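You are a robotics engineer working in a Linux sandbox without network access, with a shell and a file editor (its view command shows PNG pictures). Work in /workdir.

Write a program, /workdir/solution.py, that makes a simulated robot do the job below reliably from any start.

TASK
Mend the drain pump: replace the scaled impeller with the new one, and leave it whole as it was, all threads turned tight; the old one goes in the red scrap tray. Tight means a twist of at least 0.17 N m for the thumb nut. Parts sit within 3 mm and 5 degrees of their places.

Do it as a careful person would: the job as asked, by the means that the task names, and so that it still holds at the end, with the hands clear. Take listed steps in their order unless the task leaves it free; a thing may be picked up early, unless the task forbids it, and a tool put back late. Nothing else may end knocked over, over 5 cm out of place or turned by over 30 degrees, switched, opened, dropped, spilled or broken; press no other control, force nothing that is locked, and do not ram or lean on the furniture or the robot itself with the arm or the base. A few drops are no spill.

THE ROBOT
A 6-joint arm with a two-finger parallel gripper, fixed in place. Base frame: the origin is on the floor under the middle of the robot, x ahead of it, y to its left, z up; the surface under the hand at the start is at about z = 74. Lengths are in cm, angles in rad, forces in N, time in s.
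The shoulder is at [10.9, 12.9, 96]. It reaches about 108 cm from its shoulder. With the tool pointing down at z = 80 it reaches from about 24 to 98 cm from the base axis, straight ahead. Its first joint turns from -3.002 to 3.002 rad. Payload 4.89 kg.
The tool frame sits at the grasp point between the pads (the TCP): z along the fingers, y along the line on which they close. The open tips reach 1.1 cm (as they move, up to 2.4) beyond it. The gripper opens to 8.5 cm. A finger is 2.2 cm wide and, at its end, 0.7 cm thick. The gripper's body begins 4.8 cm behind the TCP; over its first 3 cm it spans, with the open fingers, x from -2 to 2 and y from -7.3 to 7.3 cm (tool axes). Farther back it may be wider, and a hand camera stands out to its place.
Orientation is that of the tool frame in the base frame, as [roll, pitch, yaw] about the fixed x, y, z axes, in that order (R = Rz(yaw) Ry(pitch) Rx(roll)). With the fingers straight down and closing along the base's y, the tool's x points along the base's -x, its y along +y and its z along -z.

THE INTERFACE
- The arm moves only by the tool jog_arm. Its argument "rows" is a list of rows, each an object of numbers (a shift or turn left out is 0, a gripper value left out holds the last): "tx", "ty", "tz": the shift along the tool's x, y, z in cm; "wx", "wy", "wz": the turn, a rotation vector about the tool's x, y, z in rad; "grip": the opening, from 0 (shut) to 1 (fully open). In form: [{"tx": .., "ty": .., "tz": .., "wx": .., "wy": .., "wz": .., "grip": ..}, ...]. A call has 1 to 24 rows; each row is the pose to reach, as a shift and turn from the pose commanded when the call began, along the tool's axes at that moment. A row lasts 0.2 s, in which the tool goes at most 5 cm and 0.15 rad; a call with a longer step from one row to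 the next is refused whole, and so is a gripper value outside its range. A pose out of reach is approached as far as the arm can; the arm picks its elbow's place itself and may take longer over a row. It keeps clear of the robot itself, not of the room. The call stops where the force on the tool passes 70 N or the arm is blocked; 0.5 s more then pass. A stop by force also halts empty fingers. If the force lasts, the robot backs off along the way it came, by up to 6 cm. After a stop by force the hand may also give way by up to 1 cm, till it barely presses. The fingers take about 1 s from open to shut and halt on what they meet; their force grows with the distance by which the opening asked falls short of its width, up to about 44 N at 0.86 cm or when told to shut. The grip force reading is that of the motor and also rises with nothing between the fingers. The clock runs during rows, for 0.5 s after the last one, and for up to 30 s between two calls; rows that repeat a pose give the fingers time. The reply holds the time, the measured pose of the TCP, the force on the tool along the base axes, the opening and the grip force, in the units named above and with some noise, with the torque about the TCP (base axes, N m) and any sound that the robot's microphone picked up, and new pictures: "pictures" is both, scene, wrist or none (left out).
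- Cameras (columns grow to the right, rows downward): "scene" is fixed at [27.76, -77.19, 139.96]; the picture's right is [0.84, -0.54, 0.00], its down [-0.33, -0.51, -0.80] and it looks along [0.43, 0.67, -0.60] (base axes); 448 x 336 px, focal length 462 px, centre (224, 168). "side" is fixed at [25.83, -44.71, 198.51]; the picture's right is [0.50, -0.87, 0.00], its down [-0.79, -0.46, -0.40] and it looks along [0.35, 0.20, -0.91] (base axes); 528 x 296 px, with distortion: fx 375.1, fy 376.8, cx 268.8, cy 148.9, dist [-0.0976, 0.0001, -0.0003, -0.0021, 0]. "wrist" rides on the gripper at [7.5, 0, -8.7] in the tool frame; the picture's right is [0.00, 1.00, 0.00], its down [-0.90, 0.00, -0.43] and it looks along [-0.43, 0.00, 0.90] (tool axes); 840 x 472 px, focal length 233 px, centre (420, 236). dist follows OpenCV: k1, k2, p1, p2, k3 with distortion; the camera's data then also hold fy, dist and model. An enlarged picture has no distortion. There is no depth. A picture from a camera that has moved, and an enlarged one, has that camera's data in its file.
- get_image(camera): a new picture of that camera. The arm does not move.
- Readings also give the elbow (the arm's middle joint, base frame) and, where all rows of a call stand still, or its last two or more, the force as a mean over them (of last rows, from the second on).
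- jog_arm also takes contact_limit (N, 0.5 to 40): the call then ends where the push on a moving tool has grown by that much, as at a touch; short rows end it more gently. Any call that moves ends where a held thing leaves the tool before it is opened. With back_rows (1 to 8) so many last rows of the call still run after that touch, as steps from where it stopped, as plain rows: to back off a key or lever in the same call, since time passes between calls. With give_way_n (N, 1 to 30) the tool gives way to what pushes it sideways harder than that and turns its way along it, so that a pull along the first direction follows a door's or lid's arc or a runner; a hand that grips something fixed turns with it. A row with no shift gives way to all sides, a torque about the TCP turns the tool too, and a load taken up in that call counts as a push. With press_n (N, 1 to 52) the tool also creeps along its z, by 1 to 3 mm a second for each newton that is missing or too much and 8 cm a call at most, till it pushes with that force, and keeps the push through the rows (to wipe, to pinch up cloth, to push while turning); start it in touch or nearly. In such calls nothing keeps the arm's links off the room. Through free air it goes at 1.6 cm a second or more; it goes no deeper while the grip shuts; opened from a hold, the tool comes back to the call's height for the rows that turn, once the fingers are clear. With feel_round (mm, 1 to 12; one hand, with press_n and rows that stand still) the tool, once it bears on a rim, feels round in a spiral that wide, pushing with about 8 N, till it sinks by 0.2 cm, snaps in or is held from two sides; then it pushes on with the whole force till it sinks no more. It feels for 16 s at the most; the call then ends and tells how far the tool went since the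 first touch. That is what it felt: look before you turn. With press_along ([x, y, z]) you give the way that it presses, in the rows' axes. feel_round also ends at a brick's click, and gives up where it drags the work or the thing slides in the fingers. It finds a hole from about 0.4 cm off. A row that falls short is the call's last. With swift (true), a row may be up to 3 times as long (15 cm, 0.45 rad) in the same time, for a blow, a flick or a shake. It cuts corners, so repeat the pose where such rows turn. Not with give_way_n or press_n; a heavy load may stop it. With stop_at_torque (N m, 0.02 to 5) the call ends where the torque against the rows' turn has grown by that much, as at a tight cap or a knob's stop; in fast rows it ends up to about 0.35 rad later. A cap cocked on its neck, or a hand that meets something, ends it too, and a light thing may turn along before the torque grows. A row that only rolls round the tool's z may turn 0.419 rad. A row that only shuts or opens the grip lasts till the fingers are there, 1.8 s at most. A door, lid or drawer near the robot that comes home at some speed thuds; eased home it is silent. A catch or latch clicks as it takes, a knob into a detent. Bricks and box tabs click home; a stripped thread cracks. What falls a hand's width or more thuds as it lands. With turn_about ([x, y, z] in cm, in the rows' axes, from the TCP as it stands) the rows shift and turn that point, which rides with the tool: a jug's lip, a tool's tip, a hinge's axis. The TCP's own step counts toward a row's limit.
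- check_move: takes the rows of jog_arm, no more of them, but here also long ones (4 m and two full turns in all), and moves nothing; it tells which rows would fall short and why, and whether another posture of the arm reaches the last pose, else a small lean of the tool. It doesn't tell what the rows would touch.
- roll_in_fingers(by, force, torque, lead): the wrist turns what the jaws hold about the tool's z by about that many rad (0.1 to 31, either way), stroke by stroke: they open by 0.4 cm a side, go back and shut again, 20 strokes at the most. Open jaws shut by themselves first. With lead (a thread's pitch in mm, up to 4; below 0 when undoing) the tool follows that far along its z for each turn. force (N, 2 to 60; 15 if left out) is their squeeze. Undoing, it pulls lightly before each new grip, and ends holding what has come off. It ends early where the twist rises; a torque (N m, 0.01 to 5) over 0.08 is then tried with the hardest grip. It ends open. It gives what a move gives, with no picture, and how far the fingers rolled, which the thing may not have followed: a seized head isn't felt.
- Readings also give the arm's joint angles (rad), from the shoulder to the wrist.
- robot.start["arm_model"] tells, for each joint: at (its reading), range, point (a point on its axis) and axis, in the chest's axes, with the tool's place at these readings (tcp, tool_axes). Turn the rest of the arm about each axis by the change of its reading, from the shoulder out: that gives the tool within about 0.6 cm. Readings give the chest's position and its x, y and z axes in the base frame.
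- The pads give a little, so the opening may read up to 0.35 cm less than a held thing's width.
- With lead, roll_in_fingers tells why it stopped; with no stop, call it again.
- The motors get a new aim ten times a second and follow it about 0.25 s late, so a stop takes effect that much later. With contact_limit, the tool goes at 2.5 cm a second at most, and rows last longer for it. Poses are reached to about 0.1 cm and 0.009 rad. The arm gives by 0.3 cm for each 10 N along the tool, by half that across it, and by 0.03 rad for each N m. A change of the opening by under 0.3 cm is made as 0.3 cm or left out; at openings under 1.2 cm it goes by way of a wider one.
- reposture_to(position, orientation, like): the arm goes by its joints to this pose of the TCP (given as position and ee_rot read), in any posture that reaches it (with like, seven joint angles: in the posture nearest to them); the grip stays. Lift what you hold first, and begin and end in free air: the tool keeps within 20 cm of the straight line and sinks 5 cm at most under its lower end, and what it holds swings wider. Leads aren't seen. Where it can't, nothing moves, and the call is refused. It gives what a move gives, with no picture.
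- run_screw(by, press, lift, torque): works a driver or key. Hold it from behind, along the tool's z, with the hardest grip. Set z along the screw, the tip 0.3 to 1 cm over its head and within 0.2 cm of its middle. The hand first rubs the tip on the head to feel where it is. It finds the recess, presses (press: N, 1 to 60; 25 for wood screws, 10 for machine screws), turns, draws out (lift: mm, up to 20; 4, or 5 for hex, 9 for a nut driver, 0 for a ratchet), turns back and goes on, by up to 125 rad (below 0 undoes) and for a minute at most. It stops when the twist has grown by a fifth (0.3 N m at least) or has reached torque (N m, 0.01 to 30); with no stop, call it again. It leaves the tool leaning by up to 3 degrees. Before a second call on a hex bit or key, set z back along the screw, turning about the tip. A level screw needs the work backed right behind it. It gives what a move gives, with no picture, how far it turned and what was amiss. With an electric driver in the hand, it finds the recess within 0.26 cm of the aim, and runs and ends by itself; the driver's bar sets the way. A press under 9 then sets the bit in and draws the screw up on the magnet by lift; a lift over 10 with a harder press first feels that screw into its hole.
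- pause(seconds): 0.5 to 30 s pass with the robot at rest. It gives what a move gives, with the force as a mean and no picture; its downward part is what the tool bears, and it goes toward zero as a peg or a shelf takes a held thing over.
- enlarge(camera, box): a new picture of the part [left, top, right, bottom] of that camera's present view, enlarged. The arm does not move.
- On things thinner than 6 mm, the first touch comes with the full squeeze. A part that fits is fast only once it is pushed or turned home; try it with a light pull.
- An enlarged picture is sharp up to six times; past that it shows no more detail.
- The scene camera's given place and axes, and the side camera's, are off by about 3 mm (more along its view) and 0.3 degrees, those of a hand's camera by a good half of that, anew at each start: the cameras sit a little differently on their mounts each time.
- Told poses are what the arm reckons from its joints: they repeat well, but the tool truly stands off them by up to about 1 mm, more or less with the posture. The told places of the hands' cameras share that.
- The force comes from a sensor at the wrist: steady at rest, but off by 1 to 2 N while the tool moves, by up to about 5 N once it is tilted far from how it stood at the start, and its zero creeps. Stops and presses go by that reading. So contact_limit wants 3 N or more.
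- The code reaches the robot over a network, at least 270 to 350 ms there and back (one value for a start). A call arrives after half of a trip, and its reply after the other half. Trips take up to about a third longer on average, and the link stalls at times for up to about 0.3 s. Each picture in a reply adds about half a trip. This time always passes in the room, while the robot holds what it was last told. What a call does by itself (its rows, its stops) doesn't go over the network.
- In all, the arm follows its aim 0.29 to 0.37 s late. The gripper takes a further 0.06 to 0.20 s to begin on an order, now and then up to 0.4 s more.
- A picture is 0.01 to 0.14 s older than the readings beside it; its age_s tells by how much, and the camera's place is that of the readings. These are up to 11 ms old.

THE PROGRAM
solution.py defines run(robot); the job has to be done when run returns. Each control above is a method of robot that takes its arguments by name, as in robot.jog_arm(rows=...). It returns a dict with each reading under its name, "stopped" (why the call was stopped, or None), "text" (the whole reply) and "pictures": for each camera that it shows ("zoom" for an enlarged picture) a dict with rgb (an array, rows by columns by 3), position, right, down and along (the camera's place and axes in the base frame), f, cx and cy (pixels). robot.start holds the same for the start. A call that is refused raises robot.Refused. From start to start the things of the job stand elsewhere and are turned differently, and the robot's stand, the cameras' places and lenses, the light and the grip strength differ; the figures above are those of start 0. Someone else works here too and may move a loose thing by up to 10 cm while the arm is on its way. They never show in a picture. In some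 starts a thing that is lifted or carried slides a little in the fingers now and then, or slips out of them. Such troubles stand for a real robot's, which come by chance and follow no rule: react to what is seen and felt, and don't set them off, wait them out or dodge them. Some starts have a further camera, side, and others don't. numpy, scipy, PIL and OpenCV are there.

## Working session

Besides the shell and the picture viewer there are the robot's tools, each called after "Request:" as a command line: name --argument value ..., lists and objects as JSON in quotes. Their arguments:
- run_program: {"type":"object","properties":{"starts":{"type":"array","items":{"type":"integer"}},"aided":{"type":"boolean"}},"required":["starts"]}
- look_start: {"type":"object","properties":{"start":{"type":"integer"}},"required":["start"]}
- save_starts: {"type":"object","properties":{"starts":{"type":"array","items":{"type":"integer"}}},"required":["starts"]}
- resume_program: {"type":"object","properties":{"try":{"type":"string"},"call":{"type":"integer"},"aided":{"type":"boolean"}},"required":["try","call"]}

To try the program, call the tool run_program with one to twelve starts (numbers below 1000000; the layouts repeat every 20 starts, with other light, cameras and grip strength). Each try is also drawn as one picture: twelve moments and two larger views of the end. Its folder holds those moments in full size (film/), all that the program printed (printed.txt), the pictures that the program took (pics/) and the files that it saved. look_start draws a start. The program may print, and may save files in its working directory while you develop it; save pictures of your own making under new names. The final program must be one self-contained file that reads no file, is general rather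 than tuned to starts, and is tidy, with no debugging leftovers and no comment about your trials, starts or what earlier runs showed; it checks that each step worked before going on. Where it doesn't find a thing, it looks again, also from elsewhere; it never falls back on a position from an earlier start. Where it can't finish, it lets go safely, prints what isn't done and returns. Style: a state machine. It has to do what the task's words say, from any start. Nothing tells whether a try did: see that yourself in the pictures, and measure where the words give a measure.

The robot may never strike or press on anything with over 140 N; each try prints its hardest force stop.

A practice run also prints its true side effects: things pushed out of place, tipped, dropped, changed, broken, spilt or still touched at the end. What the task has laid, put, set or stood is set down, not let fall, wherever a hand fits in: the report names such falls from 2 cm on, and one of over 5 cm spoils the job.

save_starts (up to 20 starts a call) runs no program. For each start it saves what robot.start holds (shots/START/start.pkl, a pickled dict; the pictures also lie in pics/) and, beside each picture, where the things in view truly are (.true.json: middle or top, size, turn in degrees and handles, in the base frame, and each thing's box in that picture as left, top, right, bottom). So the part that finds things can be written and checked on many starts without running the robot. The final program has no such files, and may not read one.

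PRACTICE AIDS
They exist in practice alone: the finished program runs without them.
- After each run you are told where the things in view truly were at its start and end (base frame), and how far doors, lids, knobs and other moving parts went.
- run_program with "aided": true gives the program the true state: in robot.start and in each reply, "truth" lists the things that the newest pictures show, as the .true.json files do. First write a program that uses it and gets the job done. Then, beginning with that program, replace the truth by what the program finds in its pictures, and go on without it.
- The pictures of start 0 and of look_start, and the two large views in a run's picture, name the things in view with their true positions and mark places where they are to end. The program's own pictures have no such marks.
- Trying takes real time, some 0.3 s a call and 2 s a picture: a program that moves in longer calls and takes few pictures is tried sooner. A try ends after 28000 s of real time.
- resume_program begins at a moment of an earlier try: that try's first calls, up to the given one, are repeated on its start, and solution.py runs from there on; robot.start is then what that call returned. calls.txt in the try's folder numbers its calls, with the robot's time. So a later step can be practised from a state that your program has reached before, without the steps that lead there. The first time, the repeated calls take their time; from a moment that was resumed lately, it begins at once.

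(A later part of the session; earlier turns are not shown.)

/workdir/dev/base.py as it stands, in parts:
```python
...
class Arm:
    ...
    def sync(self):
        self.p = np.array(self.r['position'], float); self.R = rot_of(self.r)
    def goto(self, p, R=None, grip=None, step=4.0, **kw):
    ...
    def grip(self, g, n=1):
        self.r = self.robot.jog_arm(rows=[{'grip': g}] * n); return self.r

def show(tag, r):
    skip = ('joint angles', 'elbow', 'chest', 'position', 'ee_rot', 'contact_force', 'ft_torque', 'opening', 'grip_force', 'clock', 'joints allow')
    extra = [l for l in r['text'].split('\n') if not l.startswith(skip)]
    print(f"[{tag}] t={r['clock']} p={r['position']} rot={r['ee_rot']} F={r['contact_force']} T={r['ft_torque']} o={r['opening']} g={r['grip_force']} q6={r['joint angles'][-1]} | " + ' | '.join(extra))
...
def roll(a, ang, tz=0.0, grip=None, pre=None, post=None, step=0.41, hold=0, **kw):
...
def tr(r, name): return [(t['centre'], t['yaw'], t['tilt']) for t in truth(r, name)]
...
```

Request:
resume_program --try "runs/011_start0" --call 445 --aided true

```text
start 0: the program ran to its end; ended at 1034 s after 64 calls; force stops 0; side effects: pump nut is still touched; picture: runs/012_start0/film.png
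truly, at the start (base frame, cm): new impeller middle [74.8, -41.8, 75.2], turned 56.0 degrees; pump housing middle [66.1, -29.0, 83.0], turned -90.0 degrees; thumb nut middle [67.3, -23.8, 82.8], turned -90.0 degrees; thumb nut middle [67.3, -34.2, 82.8], turned -90.0 degrees; scrap tray top [68.3, -12.0, 74.4], turned -90.0 degrees; red scrap tray middle [68.3, -12.0, 75.5], turned -90.0 degrees; drain pump leaflet middle [93.9, -22.0, 87.3], turned -96.0 degrees
truly, at the end (base frame, cm): pump housing middle [66.1, -29.0, 83.0], turned -90.0 degrees; thumb nut middle [67.3, -23.8, 82.8], turned -41.0 degrees; thumb nut middle [52.0, -37.9, 76.2], turned 24.0 degrees; scaled impeller middle [68.3, -12.0, 75.6], turned -90.0 degrees; scrap tray top [68.3, -12.0, 74.4], turned -90.0 degrees; red scrap tray middle [68.3, -12.0, 75.5], turned -90.0 degrees; drain pump leaflet middle [93.9, -22.0, 87.3], turned -96.0 degrees; rubber diaphragm middle [65.9, -59.2, 75.1], turned 90.0 degrees; rubber diaphragm middle [70.5, -59.2, 75.1], turned 90.0 degrees; rubber diaphragm middle [61.3, -59.2, 75.1], turned 90.0 degrees; flow limiter middle [75.8, -59.2, 75.6], turned 90.0 degrees; brass hose union middle [81.0, -59.2, 77.2], turned 90.0 degrees; grey seal tray middle [70.8, -62.2, 74.7], turned -90.0 degrees
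 ['ft_torque: [-0.01, -0.2, 0.46]']
43 0.365 [-0.1, 0.07, 0.36] [0.4, -0.2, 0.9] 2.48 ([67.3, -23.8, 82.8], -38.0, 0) ['ft_torque: [-0.1, 0.07, 0.36]']
44 0.405 [0.02, -0.12, 0.25] [-1.2, 0.4, 1.5] 2.48 ([67.3, -23.8, 82.8], -38.0, 0) ['ft_torque: [0.02, -0.12, 0.25]']
45 0.447 [0.01, -0.14, 0.17] [-1.1, 0.4, 0.5] 2.48 ([67.3, -23.8, 82.8], -38.0, 0) ['ft_torque: [0.01, -0.14, 0.17]']
46 0.489 [0.02, 0.18, 0.11] [-0.9, 0.1, 1.4] 2.48 ([67.3, -23.8, 82.8], -38.0, 0) ['ft_torque: [0.02, 0.18, 0.11]']
47 0.529 [-0.14, 0.2, 0.22] [0.6, 0.0, 0.5] 2.48 ([67.3, -23.8, 82.8], -39.0, 0) ['ft_torque: [-0.14, 0.2, 0.22]']
48 0.569 [-0.09, -0.06, 0.37] [0.3, -0.1, 0.3] 2.48 ([67.3, -23.8, 82.8], -39.0, 0) ['ft_torque: [-0.09, -0.06, 0.37]']
49 0.607 [-0.03, -0.06, 0.22] [-1.7, 0.6, 1.0] 2.48 ([67.3, -23.8, 82.8], -39.0, 0) ['ft_torque: [-0.03, -0.06, 0.22]']
50 0.644 [-0.14, 0.23, 0.36] [0.6, 0.1, 0.3] 2.48 ([67.3, -23.8, 82.8], -39.0, 0) ['ft_torque: [-0.14, 0.23, 0.36]']
51 0.688 [-0.06, -0.17, 0.27] [-1.5, 0.7, 1.6] 2.48 ([67.3, -23.8, 82.8], -39.0, 0) ['ft_torque: [-0.06, -0.17, 0.27]']
52 0.726 [-0.02, -0.13, 0.24] [-1.6, -0.1, 1.2] 2.48 ([67.3, -23.8, 82.8], -40.0, 0) ['ft_torque: [-0.02, -0.13, 0.24]']
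53 0.766 [-0.1, -0.29, 0.24] [-1.4, 1.4, 0.4] 2.48 ([67.3, -23.8, 82.8], -40.0, 0) ['ft_torque: [-0.1, -0.29, 0.24]']
54 0.806 [-0.07, 0.0, 0.14] [-1.2, 0.3, 1.3] 2.48 ([67.3, -23.8, 82.8], -40.0, 0) ['ft_torque: [-0.07, 0.0, 0.14]']
55 0.848 [-0.08, -0.27, 0.2] [-1.6, 1.3, 1.4] 2.48 ([67.3, -23.8, 82.8], -40.0, 0) ['ft_torque: [-0.08, -0.27, 0.2]']
56 0.888 [-0.02, -0.1, 0.2] [-1.9, 0.7, 1.9] 2.48 ([67.3, -23.8, 82.8], -40.0, 0) ['ft_torque: [-0.02, -0.1, 0.2]']
57 0.927 [-0.06, -0.02, 0.36] [0.5, -0.1, 0.4] 2.48 ([67.3, -23.8, 82.8], -40.0, 0) ['ft_torque: [-0.06, -0.02, 0.36]']
58 0.963 [-0.09, -0.3, 0.32] [-0.9, 0.5, -0.2] 2.48 ([67.3, -23.8, 82.8], -40.0, 0) ['ft_torque: [-0.09, -0.3, 0.32]']
59 1.0 [-0.17, -0.2, 0.42] [-2.9, 0.9, 0.7] 2.48 ([67.3, -23.8, 82.8], -41.0, 0) ['ft_torque: [-0.17, -0.2, 0.42]']
clock: 1033.8
position: [67.31, -23.79, 86.32]
ee_rot: [3.14, -0.002, 1.564]
contact_force: [-2.9, 0.9, 0.7]
mean force: [-3.28, 1.19, 0.64]
ft_torque: [-0.17, -0.2, 0.42]
opening: 2.48
grip_force: 44.2
joint angles: [-0.576, 0.541, 0.0, 1.623, 2.164, 1.569, 1.0]
elbow: [24.72, -11.29, 132.41]
joints allow a turn about the tool's z of: [1.92, -4.014]
chest position: [-0.0, 0.01, 96.01]
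chest axes: [[1.0, 0.0, 0.0001], [0.0, 1.0, 0.0], [-0.0001, 0.0, 1.0]]
```

```bash
cd /workdir; cd runs/012*; cat printed.txt | cut -c1-170 | sed "s/\['ft_torque[^']*'//"
```

```text
[up] t=932.4 p=[67.27, -23.81, 86.36] rot=[-3.136, -0.002, -2.335] F=[0.3, 0.5, -0.7] T=[-0.12, 0.05, 0.02] o=3.43 g=0.1 q6=-1.381 | 
[zero] t=934.3 p=[67.28, -23.82, 86.38] rot=[-3.136, -0.002, -2.335] F=[0.4, 0.5, -0.2] T=[-0.12, 0.08, 0.03] o=3.43 g=0.1 q6=-1.381 | mean force: [0.19, 0.44, -0.49]
[shut] t=936.1 p=[67.28, -23.82, 86.39] rot=[-3.136, -0.002, -2.335] F=[0.0, 0.3, -0.2] T=[-0.1, 0.01, 0.02] o=2.48 g=43.8 q6=-1.381 | mean force: [0.15, 0.41, -0.33]
0 -1.346 [0.09, 0.12, 0.06] [1.7, -1.3, 0.3] 2.48 ([67.3, -23.8, 82.8], -12.0, 0) ]
1 -1.304 [-0.2, 0.01, 0.07] [1.7, -0.3, -0.1] 2.48 ([67.3, -23.8, 82.8], -15.0, 0) ]
2 -1.267 [-0.25, -0.25, 0.08] [-0.4, -0.2, -0.2] 2.48 ([67.3, -23.8, 82.8], -17.0, 0) ]
3 -1.225 [-0.29, -0.19, 0.09] [0.1, 0.1, 0.0] 2.48 ([67.3, -23.8, 82.8], -19.0, 0) ]
4 -1.183 [0.14, 0.16, 0.23] [-0.4, 0.3, 1.1] 2.48 ([67.3, -23.8, 82.8], -21.0, 0) ]
5 -1.148 [-0.01, 0.08, 0.25] [-0.9, 0.9, 1.5] 2.48 ([67.3, -23.8, 82.8], -23.0, 0) ]
6 -1.11 [0.04, 0.02, 0.22] [1.0, -1.0, -0.4] 2.48 ([67.3, -23.8, 82.8], -25.0, 0) ]
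7 -1.07 [0.05, 0.23, 0.34] [-0.7, 0.9, 1.5] 2.48 ([67.3, -23.8, 82.8], -26.0, 0) ]
8 -1.03 [-0.04, 0.07, 0.3] [0.1, 0.7, 0.8] 2.48 ([67.3, -23.8, 82.8], -27.0, 0) ]
9 -0.99 [-0.24, -0.16, 0.15] [-1.0, 0.4, 0.0] 2.48 ([67.3, -23.8, 82.8], -27.0, 0) ]
10 -0.949 [0.01, 0.01, 0.24] [1.4, -0.7, 0.0] 2.48 ([67.3, -23.8, 82.8], -27.0, 0) ]
11 -0.909 [-0.31, -0.08, 0.2] [0.6, 0.2, -0.2] 2.48 ([67.3, -23.8, 82.8], -28.0, 0) ]
12 -0.871 [-0.32, -0.14, 0.22] [0.2, 0.3, -0.4] 2.48 ([67.3, -23.8, 82.8], -28.0, 0) ]
13 -0.834 [-0.04, -0.01, 0.26] [1.2, -0.5, -0.2] 2.48 ([67.3, -23.8, 82.8], -29.0, 0) ]
14 -0.798 [0.07, 0.09, 0.29] [1.2, -0.3, -0.4] 2.48 ([67.3, -23.8, 82.8], -30.0, 0) ]
15 -0.756 [0.01, 0.06, 0.45] [-0.7, 0.8, 1.0] 2.48 ([67.3, -23.8, 82.8], -31.0, 0) ]
16 -0.716 [0.05, -0.05, 0.33] [0.7, -0.5, -0.3] 2.48 ([67.3, -23.8, 82.8], -32.0, 0) ]
17 -0.677 [-0.08, -0.05, 0.37] [-1.0, 0.4, 0.7] 2.48 ([67.3, -23.8, 82.8], -33.0, 0) ]
18 -0.634 [0.1, 0.01, 0.3] [-0.2, -0.2, -0.1] 2.48 ([67.3, -23.8, 82.8], -33.0, 0) ]
19 -0.593 [0.04, -0.01, 0.28] [-0.8, 0.4, 0.9] 2.48 ([67.3, -23.8, 82.8], -33.0, 0) ]
20 -0.55 [-0.01, 0.09, 0.25] [-0.2, 1.0, 1.0] 2.48 ([67.3, -23.8, 82.8], -33.0, 0) ]
21 -0.515 [-0.09, 0.08, 0.26] [0.2, 0.5, -0.2] 2.48 ([67.3, -23.8, 82.8], -34.0, 0) ]
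22 -0.475 [-0.19, -0.08, 0.19] [0.7, -0.6, -0.1] 2.48 ([67.3, -23.8, 82.8], -34.0, 0) ]
23 -0.436 [-0.11, 0.03, 0.42] [-0.2, 0.7, 0.4] 2.48 ([67.3, -23.8, 82.8], -34.0, 0) ]
24 -0.394 [0.13, -0.02, 0.32] [-0.2, -0.4, 0.1] 2.48 ([67.3, -23.8, 82.8], -34.0, 0) ]
25 -0.358 [0.25, -0.1, 0.35] [-0.5, -0.4, 0.1] 2.48 ([67.3, -23.8, 82.8], -35.0, 0) ]
26 -0.312 [0.07, -0.03, 0.29] [0.1, 0.2, -0.4] 2.48 ([67.3, -23.8, 82.8], -35.0, 0) ]
27 -0.272 [0.13, -0.03, 0.22] [0.0, -0.1, 0.3] 2.48 ([67.3, -23.8, 82.8], -35.0, 0) ]
28 -0.23 [-0.1, 0.06, 0.27] [-0.1, 0.2, 0.0] 2.48 ([67.3, -23.8, 82.8], -35.0, 0) ]
29 -0.19 [-0.26, 0.07, 0.23] [-0.1, 0.8, 0.4] 2.48 ([67.3, -23.8, 82.8], -35.0, 0) ]
30 -0.15 [-0.21, 0.11, 0.14] [-0.3, -0.4, 0.3] 2.48 ([67.3, -23.8, 82.8], -35.0, 0) ]
31 -0.112 [0.21, -0.09, 0.25] [-0.3, -0.5, 0.0] 2.48 ([67.3, -23.8, 82.8], -36.0, 0) ]
32 -0.073 [0.04, -0.12, 0.28] [-1.0, -0.1, 0.2] 2.48 ([67.3, -23.8, 82.8], -36.0, 0) ]
33 -0.033 [0.0, -0.12, 0.31] [-1.0, 0.2, 0.3] 2.48 ([67.3, -23.8, 82.8], -36.0, 0) ]
34 0.005 [0.01, -0.04, 0.37] [0.2, 0.2, 0.0] 2.48 ([67.3, -23.8, 82.8], -36.0, 0) ]
35 0.049 [-0.03, -0.06, 0.31] [-0.5, 0.0, -0.2] 2.48 ([67.3, -23.8, 82.8], -37.0, 0) ]
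36 0.087 [0.02, -0.13, 0.36] [0.0, 0.4, 0.5] 2.48 ([67.3, -23.8, 82.8], -37.0, 0) ]
37 0.131 [-0.2, 0.0, 0.23] [-0.4, 0.6, 0.8] 2.48 ([67.3, -23.8, 82.8], -37.0, 0) ]
38 0.171 [-0.2, 0.02, 0.25] [-0.6, 0.8, 0.6] 2.48 ([67.3, -23.8, 82.8], -37.0, 0) ]
39 0.208 [-0.03, -0.06, 0.32] [-0.2, 0.3, 0.8] 2.48 ([67.3, -23.8, 82.8], -37.0, 0) ]
40 0.246 [-0.23, 0.28, 0.22] [-0.2, 0.1, 0.8] 2.48 ([67.3, -23.8, 82.8], -37.0, 0) ]
41 0.283 [-0.14, 0.06, 0.25] [-1.3, 0.5, 1.1] 2.48 ([67.3, -23.8, 82.8], -38.0, 0) ]
42 0.325 [-0.01, -0.2, 0.46] [-0.6, -0.2, 0.7] 2.48 ([67.3, -23.8, 82.8], -38.0, 0) ]
43 0.365 [-0.1, 0.07, 0.36] [0.4, -0.2, 0.9] 2.48 ([67.3, -23.8, 82.8], -38.0, 0) ]
44 0.405 [0.02, -0.12, 0.25] [-1.2, 0.4, 1.5] 2.48 ([67.3, -23.8, 82.8], -38.0, 0) ]
45 0.447 [0.01, -0.14, 0.17] [-1.1, 0.4, 0.5] 2.48 ([67.3, -23.8, 82.8], -38.0, 0) ]
46 0.489 [0.02, 0.18, 0.11] [-0.9, 0.1, 1.4] 2.48 ([67.3, -23.8, 82.8], -38.0, 0) ]
47 0.529 [-0.14, 0.2, 0.22] [0.6, 0.0, 0.5] 2.48 ([67.3, -23.8, 82.8], -39.0, 0) ]
48 0.569 [-0.09, -0.06, 0.37] [0.3, -0.1, 0.3] 2.48 ([67.3, -23.8, 82.8], -39.0, 0) ]
49 0.607 [-0.03, -0.06, 0.22] [-1.7, 0.6, 1.0] 2.48 ([67.3, -23.8, 82.8], -39.0, 0) ]
50 0.644 [-0.14, 0.23, 0.36] [0.6, 0.1, 0.3] 2.48 ([67.3, -23.8, 82.8], -39.0, 0) ]
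51 0.688 [-0.06, -0.17, 0.27] [-1.5, 0.7, 1.6] 2.48 ([67.3, -23.8, 82.8], -39.0, 0) ]
52 0.726 [-0.02, -0.13, 0.24] [-1.6, -0.1, 1.2] 2.48 ([67.3, -23.8, 82.8], -40.0, 0) ]
53 0.766 [-0.1, -0.29, 0.24] [-1.4, 1.4, 0.4] 2.48 ([67.3, -23.8, 82.8], -40.0, 0) ]
54 0.806 [-0.07, 0.0, 0.14] [-1.2, 0.3, 1.3] 2.48 ([67.3, -23.8, 82.8], -40.0, 0) ]
55 0.848 [-0.08, -0.27, 0.2] [-1.6, 1.3, 1.4] 2.48 ([67.3, -23.8, 82.8], -40.0, 0) ]
56 0.888 [-0.02, -0.1, 0.2] [-1.9, 0.7, 1.9] 2.48 ([67.3, -23.8, 82.8], -40.0, 0) ]
57 0.927 [-0.06, -0.02, 0.36] [0.5, -0.1, 0.4] 2.48 ([67.3, -23.8, 82.8], -40.0, 0) ]
58 0.963 [-0.09, -0.3, 0.32] [-0.9, 0.5, -0.2] 2.48 ([67.3, -23.8, 82.8], -40.0, 0) ]
59 1.0 [-0.17, -0.2, 0.42] [-2.9, 0.9, 0.7] 2.48 ([67.3, -23.8, 82.8], -41.0, 0) ]
clock: 1033.8
position: [67.31, -23.79, 86.32]
ee_rot: [3.14, -0.002, 1.564]
contact_force: [-2.9, 0.9, 0.7]
mean force: [-3.28, 1.19, 0.64]
ft_torque: [-0.17, -0.2, 0.42]
opening: 2.48
grip_force: 44.2
joint angles: [-0.576, 0.541, 0.0, 1.623, 2.164, 1.569, 1.0]
elbow: [24.72, -11.29, 132.41]
joints allow a turn about the tool's z of: [1.92, -4.014]
chest position: [-0.0, 0.01, 96.01]
chest axes: [[1.0, 0.0, 0.0001], [0.0, 1.0, 0.0], [-0.0001, 0.0, 1.0]]
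```

```bash
cd /workdir; cat dev/base.py > solution.py; cat >> solution.py <<'EOF'

def run(robot):
    a = Arm(robot)
    a.grip(0.4); a.sync()
    a.goto([67.3, -23.8, 86.3]); show('up', a.r)
    a.grip(0); roll(a, -1.0); a.grip(0.4); print(tr(a.r, 'thumb nut'))
    for tq in (0.1, 0.17, 0.17, 0.22, 0.26, 0.3, 0.4, 0.6):
        r = robot.roll_in_fingers(by=3, lead=0.8, torque=tq, force=30); a.r = r; a.sync()
        show(f'tq {tq}', r); print('    ', tr(r, 'thumb nut'))
        a.goto([67.3, -23.8, 86.25])
    a.sync()
    show('wind', roll(a, -2.6 - a.r['joint angles'][-1]))
    for i in range(4):
        a.grip(0)
        show('do', roll(a, 5.2, step=0.25)); print('   ', tr(a.r, 'thumb nut'))
        roll(a, -5.2, pre=0.40)
    roll(a, 3.0); a.grip(0)
    for i in range(25):
        r = roll(a, -0.04, hold=2)
        print(i, r['joint angles'][-1], r['ft_torque'][2], tr(r, 'thumb nut')[0][1])
EOF
```

```text
(no output)
```

Request:
resume_program --try "runs/011_start0" --call 445 --aided true

```text
start 0: the program ran to its end; ended at 1148 s after 61 calls; force stops 0; side effects: pump nut is still touched; picture: runs/013_start0/film.png
truly, at the start (base frame, cm): new impeller middle [74.8, -41.8, 75.2], turned 56.0 degrees; pump housing middle [66.1, -29.0, 83.0], turned -90.0 degrees; thumb nut middle [67.3, -23.8, 82.8], turned -90.0 degrees; thumb nut middle [67.3, -34.2, 82.8], turned -90.0 degrees; scrap tray top [68.3, -12.0, 74.4], turned -90.0 degrees; red scrap tray middle [68.3, -12.0, 75.5], turned -90.0 degrees; drain pump leaflet middle [93.9, -22.0, 87.3], turned -96.0 degrees
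truly, at the end (base frame, cm): pump housing middle [66.1, -29.0, 83.0], turned -90.0 degrees; thumb nut middle [67.3, -23.8, 82.8], turned -31.0 degrees; thumb nut middle [52.0, -37.9, 76.2], turned 24.0 degrees; scaled impeller middle [68.3, -12.0, 75.6], turned -90.0 degrees; scrap tray top [68.3, -12.0, 74.4], turned -90.0 degrees; red scrap tray middle [68.3, -12.0, 75.5], turned -90.0 degrees; drain pump leaflet middle [93.9, -22.0, 87.3], turned -96.0 degrees; rubber diaphragm middle [65.9, -59.2, 75.1], turned 90.0 degrees; rubber diaphragm middle [70.5, -59.2, 75.1], turned 90.0 degrees; rubber diaphragm middle [61.3, -59.2, 75.1], turned 90.0 degrees; flow limiter middle [75.8, -59.2, 75.6], turned 90.0 degrees; brass hose union middle [81.0, -59.2, 77.2], turned 90.0 degrees; grey seal tray middle [70.8, -62.2, 74.7], turned -90.0 degrees
 asked for
     [([67.3, -23.8, 82.8], -23.0, 0), ([52.0, -37.9, 76.2], 24.0, 0)]
[tq 0.3] t=1026.1 p=[67.28, -23.83, 86.29] rot=[-3.141, 0.0, -2.799] F=[-0.4, 0.3, 0.5] T=[-0.09, -0.03, 0.01] o=3.77 g=0.1 q6=-0.918 | mean force: [-0.65, 0.43, 0.44] | fingers rolled: 0.0 | strokes: 2 | stopped: the twist at the wrist rose to the torque asked for
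     [([67.3, -23.8, 82.8], -25.0, 0), ([52.0, -37.9, 76.2], 24.0, 0)]
[tq 0.4] t=1041.2 p=[67.28, -23.83, 86.29] rot=[-3.142, 0.0, -2.986] F=[-0.5, 0.4, 0.6] T=[-0.1, -0.06, 0.03] o=3.77 g=0.1 q6=-0.731 | mean force: [-0.51, 0.31, 0.55] | fingers rolled: 0.0 | strokes: 2 | stopped: the twist at the wrist rose to the torque asked for
     [([67.3, -23.8, 82.8], -31.0, 0), ([52.0, -37.9, 76.2], 24.0, 0)]
[tq 0.6] t=1052.7 p=[67.33, -23.79, 86.26] rot=[-3.14, 0.0, 0.293] F=[-0.4, 0.2, 0.2] T=[-0.08, -0.03, 0.01] o=3.77 g=0.1 q6=2.274 | mean force: [-0.34, 0.21, 0.46] | fingers rolled: 3.002 | strokes: 2
     [([67.3, -23.8, 82.8], -35.0, 0), ([52.0, -37.9, 76.2], 24.0, 0)]
[wind] t=1057.3 p=[67.33, -23.8, 86.27] rot=[3.138, 0.002, -1.112] F=[-0.1, 0.1, 0.2] T=[-0.08, 0.0, 0.03] o=3.77 g=0.0 q6=-2.604 | 
[do] t=1064.4 p=[67.31, -23.81, 86.26] rot=[-3.14, 0.003, -0.018] F=[0.0, -0.1, 0.1] T=[-0.05, 0.02, 0.34] o=2.48 g=43.8 q6=2.585 | 
    [([67.3, -23.8, 82.8], -36.0, 0), ([52.0, -37.9, 76.2], 24.0, 0)]
[do] t=1075.7 p=[67.31, -23.8, 86.23] rot=[3.141, -0.002, -0.023] F=[-0.3, 0.3, 0.2] T=[-0.15, -0.04, 0.35] o=2.48 g=43.8 q6=2.588 | 
    [([67.3, -23.8, 82.8], -37.0, 0), ([52.0, -37.9, 76.2], 24.0, 0)]
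[do] t=1086.9 p=[67.31, -23.81, 86.23] rot=[-3.14, 0.002, -0.019] F=[0.0, -0.3, 0.1] T=[-0.04, 0.02, 0.37] o=2.48 g=43.8 q6=2.587 | 
    [([67.3, -23.8, 82.8], -38.0, 0), ([52.0, -37.9, 76.2], 24.0, 0)]
[do] t=1098.0 p=[67.31, -23.81, 86.21] rot=[-3.14, 0.0, -0.022] F=[-0.5, -0.8, 0.2] T=[0.01, -0.05, 0.38] o=2.48 g=44.0 q6=2.588 | 
    [([67.3, -23.8, 82.8], -39.0, 0), ([52.0, -37.9, 76.2], 24.0, 0)]
0 0.361 -0.08 -39.0
1 0.323 -0.08 -39.0
2 0.284 -0.1 -38.0
3 0.244 -0.26 -38.0
4 0.204 -0.16 -38.0
5 0.168 -0.27 -38.0
6 0.129 -0.31 -37.0
7 0.086 -0.17 -37.0
8 0.045 -0.25 -37.0
9 0.005 -0.21 -37.0
10 -0.037 -0.07 -36.0
11 -0.073 -0.15 -36.0
12 -0.113 -0.14 -36.0
13 -0.152 -0.24 -36.0
14 -0.188 -0.21 -35.0
15 -0.232 -0.26 -35.0
16 -0.278 -0.29 -35.0
17 -0.318 -0.28 -35.0
18 -0.356 -0.14 -34.0
19 -0.396 -0.16 -34.0
20 -0.436 -0.25 -34.0
21 -0.475 -0.3 -34.0
22 -0.511 -0.21 -33.0
23 -0.548 -0.33 -33.0
24 -0.59 -0.24 -31.0
```

```bash
cd /workdir; cd runs/013*; cat printed.txt | cut -c1-330 | head -32
```

```text
[up] t=932.4 p=[67.27, -23.81, 86.36] rot=[-3.136, -0.002, -2.335] F=[0.3, 0.5, -0.7] T=[-0.12, 0.05, 0.02] o=3.43 g=0.1 q6=-1.381 | 
[([67.3, -23.8, 82.8], 47.0, 0), ([52.0, -37.9, 76.2], 24.0, 0)]
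[tq 0.1] t=953.2 p=[67.28, -23.82, 86.39] rot=[-3.138, 0.0, -2.517] F=[0.0, 0.5, -0.1] T=[-0.13, 0.02, 0.03] o=3.77 g=0.2 q6=-1.201 | mean force: [-0.24, 0.69, 0.11] | fingers rolled: 1.065 | strokes: 3 | stopped: the twist at the wrist rose to the torque asked for
     [([67.3, -23.8, 82.8], -16.0, 0), ([52.0, -37.9, 76.2], 24.0, 0)]
[tq 0.17] t=967.4 p=[67.28, -23.83, 86.28] rot=[-3.14, 0.0, -2.566] F=[0.1, -0.3, 0.4] T=[0.0, 0.04, 0.03] o=3.77 g=0.2 q6=-1.152 | mean force: [-0.09, 0.0, 0.29] | fingers rolled: 0.0 | strokes: 2 | stopped: the twist at the wrist rose to the torque asked for
     [([67.3, -23.8, 82.8], -20.0, 0), ([52.0, -37.9, 76.2], 24.0, 0)]
[tq 0.17] t=982.0 p=[67.28, -23.84, 86.28] rot=[-3.141, 0.0, -2.578] F=[-0.2, 0.5, -0.3] T=[-0.1, -0.01, 0.02] o=3.77 g=0.1 q6=-1.14 | mean force: [-0.35, 0.59, -0.11] | fingers rolled: 0.0 | strokes: 2 | stopped: the twist at the wrist rose to the torque asked for
     [([67.3, -23.8, 82.8], -21.0, 0), ([52.0, -37.9, 76.2], 24.0, 0)]
[tq 0.22] t=996.8 p=[67.28, -23.83, 86.29] rot=[3.142, 0.0, -2.632] F=[-0.3, 0.3, 0.2] T=[-0.09, -0.03, 0.04] o=3.77 g=0.1 q6=-1.086 | mean force: [-0.29, 0.46, 0.12] | fingers rolled: 0.0 | strokes: 2 | stopped: the twist at the wrist rose to the torque asked for
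     [([67.3, -23.8, 82.8], -19.0, 0), ([52.0, -37.9, 76.2], 24.0, 0)]
[tq 0.26] t=1011.3 p=[67.28, -23.83, 86.29] rot=[3.141, 0.0, -2.738] F=[0.0, 0.3, 0.5] T=[-0.09, 0.03, 0.02] o=3.77 g=0.0 q6=-0.979 | mean force: [0.08, 0.24, 0.46] | fingers rolled: 0.0 | strokes: 2 | stopped: the twist at the wrist rose to the torque asked for
     [([67.3, -23.8, 82.8], -23.0, 0), ([52.0, -37.9, 76.2], 24.0, 0)]
[tq 0.3] t=1026.1 p=[67.28, -23.83, 86.29] rot=[-3.141, 0.0, -2.799] F=[-0.4, 0.3, 0.5] T=[-0.09, -0.03, 0.01] o=3.77 g=0.1 q6=-0.918 | mean force: [-0.65, 0.43, 0.44] | fingers rolled: 0.0 | strokes: 2 | stopped: the twist at the wrist rose to the torque asked for
     [([67.3, -23.8, 82.8], -25.0, 0), ([52.0, -37.9, 76.2], 24.0, 0)]
[tq 0.4] t=1041.2 p=[67.28, -23.83, 86.29] rot=[-3.142, 0.0, -2.986] F=[-0.5, 0.4, 0.6] T=[-0.1, -0.06, 0.03] o=3.77 g=0.1 q6=-0.731 | mean force: [-0.51, 0.31, 0.55] | fingers rolled: 0.0 | strokes: 2 | stopped: the twist at the wrist rose to the torque asked for
     [([67.3, -23.8, 82.8], -31.0, 0), ([52.0, -37.9, 76.2], 24.0, 0)]
[tq 0.6] t=1052.7 p=[67.33, -23.79, 86.26] rot=[-3.14, 0.0, 0.293] F=[-0.4, 0.2, 0.2] T=[-0.08, -0.03, 0.01] o=3.77 g=0.1 q6=2.274 | mean force: [-0.34, 0.21, 0.46] | fingers rolled: 3.002 | strokes: 2
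     [([67.3, -23.8, 82.8], -35.0, 0), ([52.0, -37.9, 76.2], 24.0, 0)]
[wind] t=1057.3 p=[67.33, -23.8, 86.27] rot=[3.138, 0.002, -1.112] F=[-0.1, 0.1, 0.2] T=[-0.08, 0.0, 0.03] o=3.77 g=0.0 q6=-2.604 | 
[do] t=1064.4 p=[67.31, -23.81, 86.26] rot=[-3.14, 0.003, -0.018] F=[0.0, -0.1, 0.1] T=[-0.05, 0.02, 0.34] o=2.48 g=43.8 q6=2.585 | 
    [([67.3, -23.8, 82.8], -36.0, 0), ([52.0, -37.9, 76.2], 24.0, 0)]
[do] t=1075.7 p=[67.31, -23.8, 86.23] rot=[3.141, -0.002, -0.023] F=[-0.3, 0.3, 0.2] T=[-0.15, -0.04, 0.35] o=2.48 g=43.8 q6=2.588 | 
    [([67.3, -23.8, 82.8], -37.0, 0), ([52.0, -37.9, 76.2], 24.0, 0)]
[do] t=1086.9 p=[67.31, -23.81, 86.23] rot=[-3.14, 0.002, -0.019] F=[0.0, -0.3, 0.1] T=[-0.04, 0.02, 0.37] o=2.48 g=43.8 q6=2.587 | 
    [([67.3, -23.8, 82.8], -38.0, 0), ([52.0, -37.9, 76.2], 24.0, 0)]
[do] t=1098.0 p=[67.31, -23.81, 86.21] rot=[-3.14, 0.0, -0.022] F=[-0.5, -0.8, 0.2] T=[0.01, -0.05, 0.38] o=2.48 g=44.0 q6=2.588 | 
    [([67.3, -23.8, 82.8], -39.0, 0), ([52.0, -37.9, 76.2], 24.0, 0)]
0 0.361 -0.08 -39.0
1 0.323 -0.08 -39.0
2 0.284 -0.1 -38.0
3 0.244 -0.26 -38.0
4 0.204 -0.16 -38.0
```

```bash
cd /workdir && ls && ls dev runs shots shots/0 shots/0/pics && cat dev/base.py && cat dev/ov.py && cat dev/mont.py
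```

```text
dev
pics
runs
shots
solution.py
start0
dev:
base.py
mont.py
ov.py

runs:
002_start0
003_start0
004_start0
005_start0
006_start0
007_start0
008_start0
009_start0
010_start0
011_start0
012_start0
013_start0

shots:
0
1
10
11
12
13
14
15
16
17
18
19
2
3
4
5
6
7
8
9

shots/0:
pics
start.pkl

shots/0/pics:
000_scene.json
000_scene.png
000_scene.true.json
000_side.json
000_side.png
000_side.true.json
000_wrist.json
000_wrist.png
000_wrist.true.json
import math
import numpy as np
import cv2
from scipy.spatial.transform import Rotation as Rot

def rot_of(r): return Rot.from_euler('xyz', r['ee_rot']).as_matrix()
def down(yaw):
    c, s = math.cos(yaw), math.sin(yaw)
    return np.array([[-c, -s, 0], [-s, c, 0], [0, 0, -1.0]])
def project(pic, P):
    d = np.asarray(P, float) - pic['position']
    z = d @ pic['along']
    return np.stack([pic['cx'] + pic['f'] * (d @ pic['right']) / z, pic['cy'] + pic['f'] * (d @ pic['down']) / z], -1)

class Arm:
    def __init__(self, robot):
        self.robot = robot
        self.r = robot.start
        self.p = np.array(self.r['position'], float)
        self.R = rot_of(self.r)
    def sync(self):
        self.p = np.array(self.r['position'], float); self.R = rot_of(self.r)
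    def goto(self, p, R=None, grip=None, step=4.0, **kw):
        p = np.array(p, float); R = self.R if R is None else R
        while True:
            t = self.R.T @ (p - self.p); w = Rot.from_matrix(self.R.T @ R).as_rotvec()
            n = max(1, math.ceil(np.linalg.norm(t) / step), math.ceil(np.linalg.norm(w) / 0.14))
            m = min(n, 24)
            rows = []
            for i in range(1, m + 1):
                row = dict(zip(('tx', 'ty', 'tz', 'wx', 'wy', 'wz'), map(float, np.r_[t, w] * i / n)))
                if grip is not None: row['grip'] = grip
                rows.append(row)
            self.r = self.robot.jog_arm(rows=rows, **kw)
            self.p = self.p + self.R @ t * m / n; self.R = self.R @ Rot.from_rotvec(w * m / n).as_matrix()
            if self.r['stopped']:
                print('stopped', self.r['stopped']); self.sync(); break
            if m == n: break
        return self.r
    def zoom(self, P, half, pic=None):
        R = rot_of(self.r); pos = np.array(self.r['position']) + R @ [7.5, 0, -8.7]
        pic = dict(position=pos, right=R @ [0, 1, 0], down=R @ [-0.9026, 0, -0.4306], along=R @ [-0.4306, 0, 0.9026], f=233.3, cx=420, cy=236)
        u, v = project(pic, P)
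        h = half * 233.3 / ((np.asarray(P) - pos) @ pic['along'])
        box = [int(max(0, u - h)), int(max(0, v - h)), int(min(840, u + h)), int(min(472, v + h))]
        return self.robot.enlarge(camera='wrist', box=box)
    def grip(self, g, n=1):
        self.r = self.robot.jog_arm(rows=[{'grip': g}] * n); return self.r

def show(tag, r):
    skip = ('joint angles', 'elbow', 'chest', 'position', 'ee_rot', 'contact_force', 'ft_torque', 'opening', 'grip_force', 'clock', 'joints allow')
    extra = [l for l in r['text'].split('\n') if not l.startswith(skip)]
    print(f"[{tag}] t={r['clock']} p={r['position']} rot={r['ee_rot']} F={r['contact_force']} T={r['ft_torque']} o={r['opening']} g={r['grip_force']} q6={r['joint angles'][-1]} | " + ' | '.join(extra))
def truth(r, name):
    return [t for t in r.get('truth', []) if t['name'] == name]
def roll(a, ang, tz=0.0, grip=None, pre=None, post=None, step=0.41, hold=0, **kw):
    n = max(1, math.ceil(abs(ang) / step))
    rows = []
    if pre is not None: rows.append({'grip': pre})
    rows += [{'wz': ang * i / n} for i in range(1, n + 1)]
    if tz: rows.append({'wz': ang, 'tz': tz})
    rows += [dict(rows[-1]) for _ in range(hold)]
    if post is not None: rows.append({'wz': ang, 'tz': tz, 'grip': post})
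    a.r = a.robot.jog_arm(rows=rows, **kw)
    a.p = a.p + a.R @ [0, 0, tz]; a.R = a.R @ Rot.from_rotvec([0, 0, ang]).as_matrix()
    if a.r['stopped']: a.sync()
    return a.r
def tr(r, name): return [(t['centre'], t['yaw'], t['tilt']) for t in truth(r, name)]
def settle(a, p, R, n=3, tol=0.025):
    for i in range(n):
        a.sync()
        e = np.linalg.norm(a.p - p); w = np.linalg.norm(Rot.from_matrix(a.R.T @ R).as_rotvec())
        print('   settle', np.round(a.p - p, 2), np.round(Rot.from_matrix(R.T @ a.R).as_rotvec(), 3))
        if e < tol and w < 0.003: break
        a.goto(p, R)
    a.sync()
def fine(a, p, R, n=4, tol=0.035):
    p = np.array(p, float)
    for i in range(n):
        a.goto(p, R)
        mp = np.array(a.r['position']); mR = rot_of(a.r)
        w = Rot.from_matrix(mR @ a.R.T).as_rotvec()
        ok = np.linalg.norm((mp - p)[:2]) < tol and np.linalg.norm(w) < 0.004
        a.p = a.p + 0.6 * (mp - a.p); a.R = Rot.from_rotvec(0.6 * w).as_matrix() @ a.R
        if ok: break
    print('   fine', i + 1, np.round(mp - p, 2), np.round(w, 3))
import json, numpy as np, cv2
def load(path):
    path=path.replace('.png','').replace('.json','')
    d=json.load(open(path+'.json'))
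    for k in ('position','right','down','along'): d[k]=np.array(d[k],float)
    d['rgb']=cv2.cvtColor(cv2.imread(path+'.png'),cv2.COLOR_BGR2RGB)
    return d
def project(pic,P):
    d=np.asarray(P,float)-pic['position']; z=d@pic['along']
    return np.stack([pic['cx']+pic['f']*(d@pic['right'])/z, pic['cy']+pic['f']*(d@pic['down'])/z],-1)
def ray(pic,u,v):
    d=pic['along']+pic['right']*(u-pic['cx'])/pic['f']+pic['down']*(v-pic['cy'])/pic['f']
    return d/np.linalg.norm(d)
def at_z(pic,u,v,z):
    d=ray(pic,u,v); return pic['position']+d*(z-pic['position'][2])/d[2]
def circle(c,r,n=90):
    a=np.linspace(0,2*np.pi,n); return np.array(c)+r*np.c_[np.cos(a),np.sin(a),0*a]
def draw(pic,curves,out=None,s=2,gain=1.0):
    im=cv2.resize(np.clip(pic['rgb']*gain,0,255).astype(np.uint8),None,fx=s,fy=s,interpolation=cv2.INTER_CUBIC)
    cols=[(255,0,0),(0,255,0),(0,255,255),(255,0,255),(255,255,0),(0,100,255)]
    for i,c in enumerate(curves):
        uv=project(pic,c)*s-0.5
        for p in uv: cv2.circle(im,(int(p[0]*16),int(p[1]*16)),12,cols[i%6],-1,cv2.LINE_AA,4)
    if out: cv2.imwrite(out,cv2.cvtColor(im,cv2.COLOR_RGB2BGR))
    return im
def save(out,im): cv2.imwrite(out,cv2.cvtColor(im,cv2.COLOR_RGB2BGR))
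import sys
from PIL import Image, ImageDraw
out=sys.argv[1]; n=int(sys.argv[2]); files=sys.argv[3:]
rot = out.endswith('r.png')
ims=[Image.open(f).convert('RGB') for f in files]
if rot: ims=[i.rotate(180) for i in ims]
w=max(i.width for i in ims); h=max(i.height for i in ims)
M=Image.new('RGB',(w*n,h*((len(ims)+n-1)//n)))
for i,im in enumerate(ims):
    M.paste(im,((i%n)*w,(i//n)*h)); ImageDraw.Draw(M).text(((i%n)*w+3,(i//n)*h+3),files[i][-32:],fill=(255,255,0))
if M.width>2000: M=M.resize((2000,M.height*2000//M.width),Image.LANCZOS)
M.save(out)
```

```bash
cd /workdir && cat shots/0/pics/000_wrist.true.json | head -150; cat shots/0/pics/000_wrist.json; ls runs/*/pics | head -150
```

```text
{"time_s": 0.0, "things": [{"name": "new impeller", "centre": [74.8, -41.8, 75.2], "size": [4.4, 4.4, 2.4], "yaw": 56.0, "tilt": 0, "foot_top_z": [74.0, 76.4], "box": [222, 224, 251, 247]}, {"name": "pump housing", "centre": [66.1, -29.0, 83.0], "size": [12.2, 9.4, 6.1], "yaw": -90.0, "tilt": 0, "foot_top_z": [80.0, 86.1], "box": [236, 168, 318, 236]}, {"name": "thumb nut", "centre": [67.3, -23.8, 82.8], "size": [2.5, 2.5, 4.4], "yaw": -90.0, "tilt": 0, "foot_top_z": [80.6, 85.0], "box": [288, 204, 316, 227]}, {"name": "thumb nut", "centre": [67.3, -34.2, 82.8], "size": [2.5, 2.5, 4.4], "yaw": -90.0, "tilt": 0, "foot_top_z": [80.6, 85.0], "box": [209, 204, 242, 227]}, {"name": "scrap tray", "top": [68.3, -12.0, 74.4], "size": [9.4, 7.9], "yaw": -90.0}, {"name": "red scrap tray", "centre": [68.3, -12.0, 75.5], "size": [10.0, 8.5, 3.0], "yaw": -90.0, "tilt": 0, "foot_top_z": [74.0, 77.0], "box": [360, 178, 423, 230]}, {"name": "drain pump leaflet", "centre": [93.9, -22.0, 87.3], "size": [42.0, 19.3, 26.5], "yaw": -96.0, "tilt": 0, "foot_top_z": [74.0, 100.5], "box": [176, 268, 459, 472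]}]}{"position": [55.89, -7.41, 113.91], "right": [-0.0007, 1.0, 0.0018], "down": [0.9026, -0.0002, 0.4306], "along": [0.4306, 0.0019, -0.9026], "f": 233.3, "cx": 420.0, "cy": 236.0, "age_s": 0.018}runs/002_start0/pics:
000_scene.json
000_scene.png
000_side.json
000_side.png
000_wrist.json
000_wrist.png
001_zoom.json
001_zoom.png
002_zoom.json
002_zoom.png
003_wrist.json
003_wrist.png
004_zoom.json
004_zoom.png
005_zoom.json
005_zoom.png
006_zoom.json
006_zoom.png
007_zoom.json
007_zoom.png
009_zoom.json
009_zoom.png
010_zoom.json
010_zoom.png
011_wrist.json
011_wrist.png
012_zoom.json
012_zoom.png
013_wrist.json
013_wrist.png
015_zoom.json
015_zoom.png
019_wrist.json
019_wrist.png
020_zoom.json
020_zoom.png
022_wrist.json
022_wrist.png
024_zoom.json
024_zoom.png

runs/003_start0/pics:
000_scene.json
000_scene.png
000_side.json
000_side.png
000_wrist.json
000_wrist.png
002_scene.json
002_scene.png
002_wrist.json
002_wrist.png
003_zoom.json
003_zoom.png
006_zoom.json
006_zoom.png
009_zoom.json
009_zoom.png
010_zoom.json
010_zoom.png

runs/004_start0/pics:
014_zoom.json
014_zoom.png
017_zoom.json
017_zoom.png
020_zoom.json
020_zoom.png
021_zoom.json
021_zoom.png

runs/005_start0/pics:
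029_zoom.json
029_zoom.png
035_zoom.json
035_zoom.png
044_zoom.json
044_zoom.png
046_zoom.json
046_zoom.png
057_zoom.json
057_zoom.png
058_zoom.json
058_zoom.png

runs/006_start0/pics:
081_zoom.json
081_zoom.png
090_zoom.json
090_zoom.png
092_zoom.json
092_zoom.png
108_zoom.json
108_zoom.png
109_zoom.json
109_zoom.png

runs/007_start0/pics:
115_zoom.json
115_zoom.png
116_scene.json
116_scene.png
116_wrist.json
116_wrist.png
117_zoom.json
117_zoom.png
119_zoom.json
119_zoom.png
120_zoom.json
120_zoom.png
122_zoom.json
122_zoom.png
136_zoom.json
136_zoom.png
137_zoom.json
137_zoom.png
138_zoom.json
138_zoom.png

runs/008_start0/pics:
143_zoom.json
143_zoom.png
146_zoom.json
146_zoom.png
148_zoom.json
148_zoom.png
215_zoom.json
215_zoom.png
217_zoom.json
217_zoom.png
222_zoom.json
222_zoom.png
238_zoom.json
238_zoom.png
239_zoom.json
239_zoom.png

runs/009_start0/pics:
247_zoom.json
247_zoom.png
265_zoom.json
265_zoom.png
272_zoom.json
272_zoom.png
378_zoom.json
378_zoom.png
391_zoom.json
391_zoom.png
```

```bash
cd /workdir && ls runs/002_start0 runs/002_start0/film; python3 dev/mont.py pics/m_a.png 2 runs/002_start0/pics/003_wrist.png runs/002_start0/pics/004_zoom.png runs/002_start0/pics/005_zoom.png runs/002_start0/pics/006_zoom.png runs/002_start0/pics/011_wrist.png runs/002_start0/pics/012_zoom.png runs/002_start0/pics/013_wrist.png runs/002_start0/pics/015_zoom.png; python3 dev/mont.py pics/m_b.png 4 $(for i in $(seq 0 19); do echo shots/$i/pics/000_scene.png; done)
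```

```text
runs/002_start0:
calls.txt
film
film.png
pics
printed.txt
solution.py

runs/002_start0/film:
00_0s.png
01_0s.png
02_5s.png
03_5s.png
04_11s.png
05_11s.png
06_16s.png
07_16s.png
08_23s.png
09_23s.png
10_25s.png
11_25s.png
```

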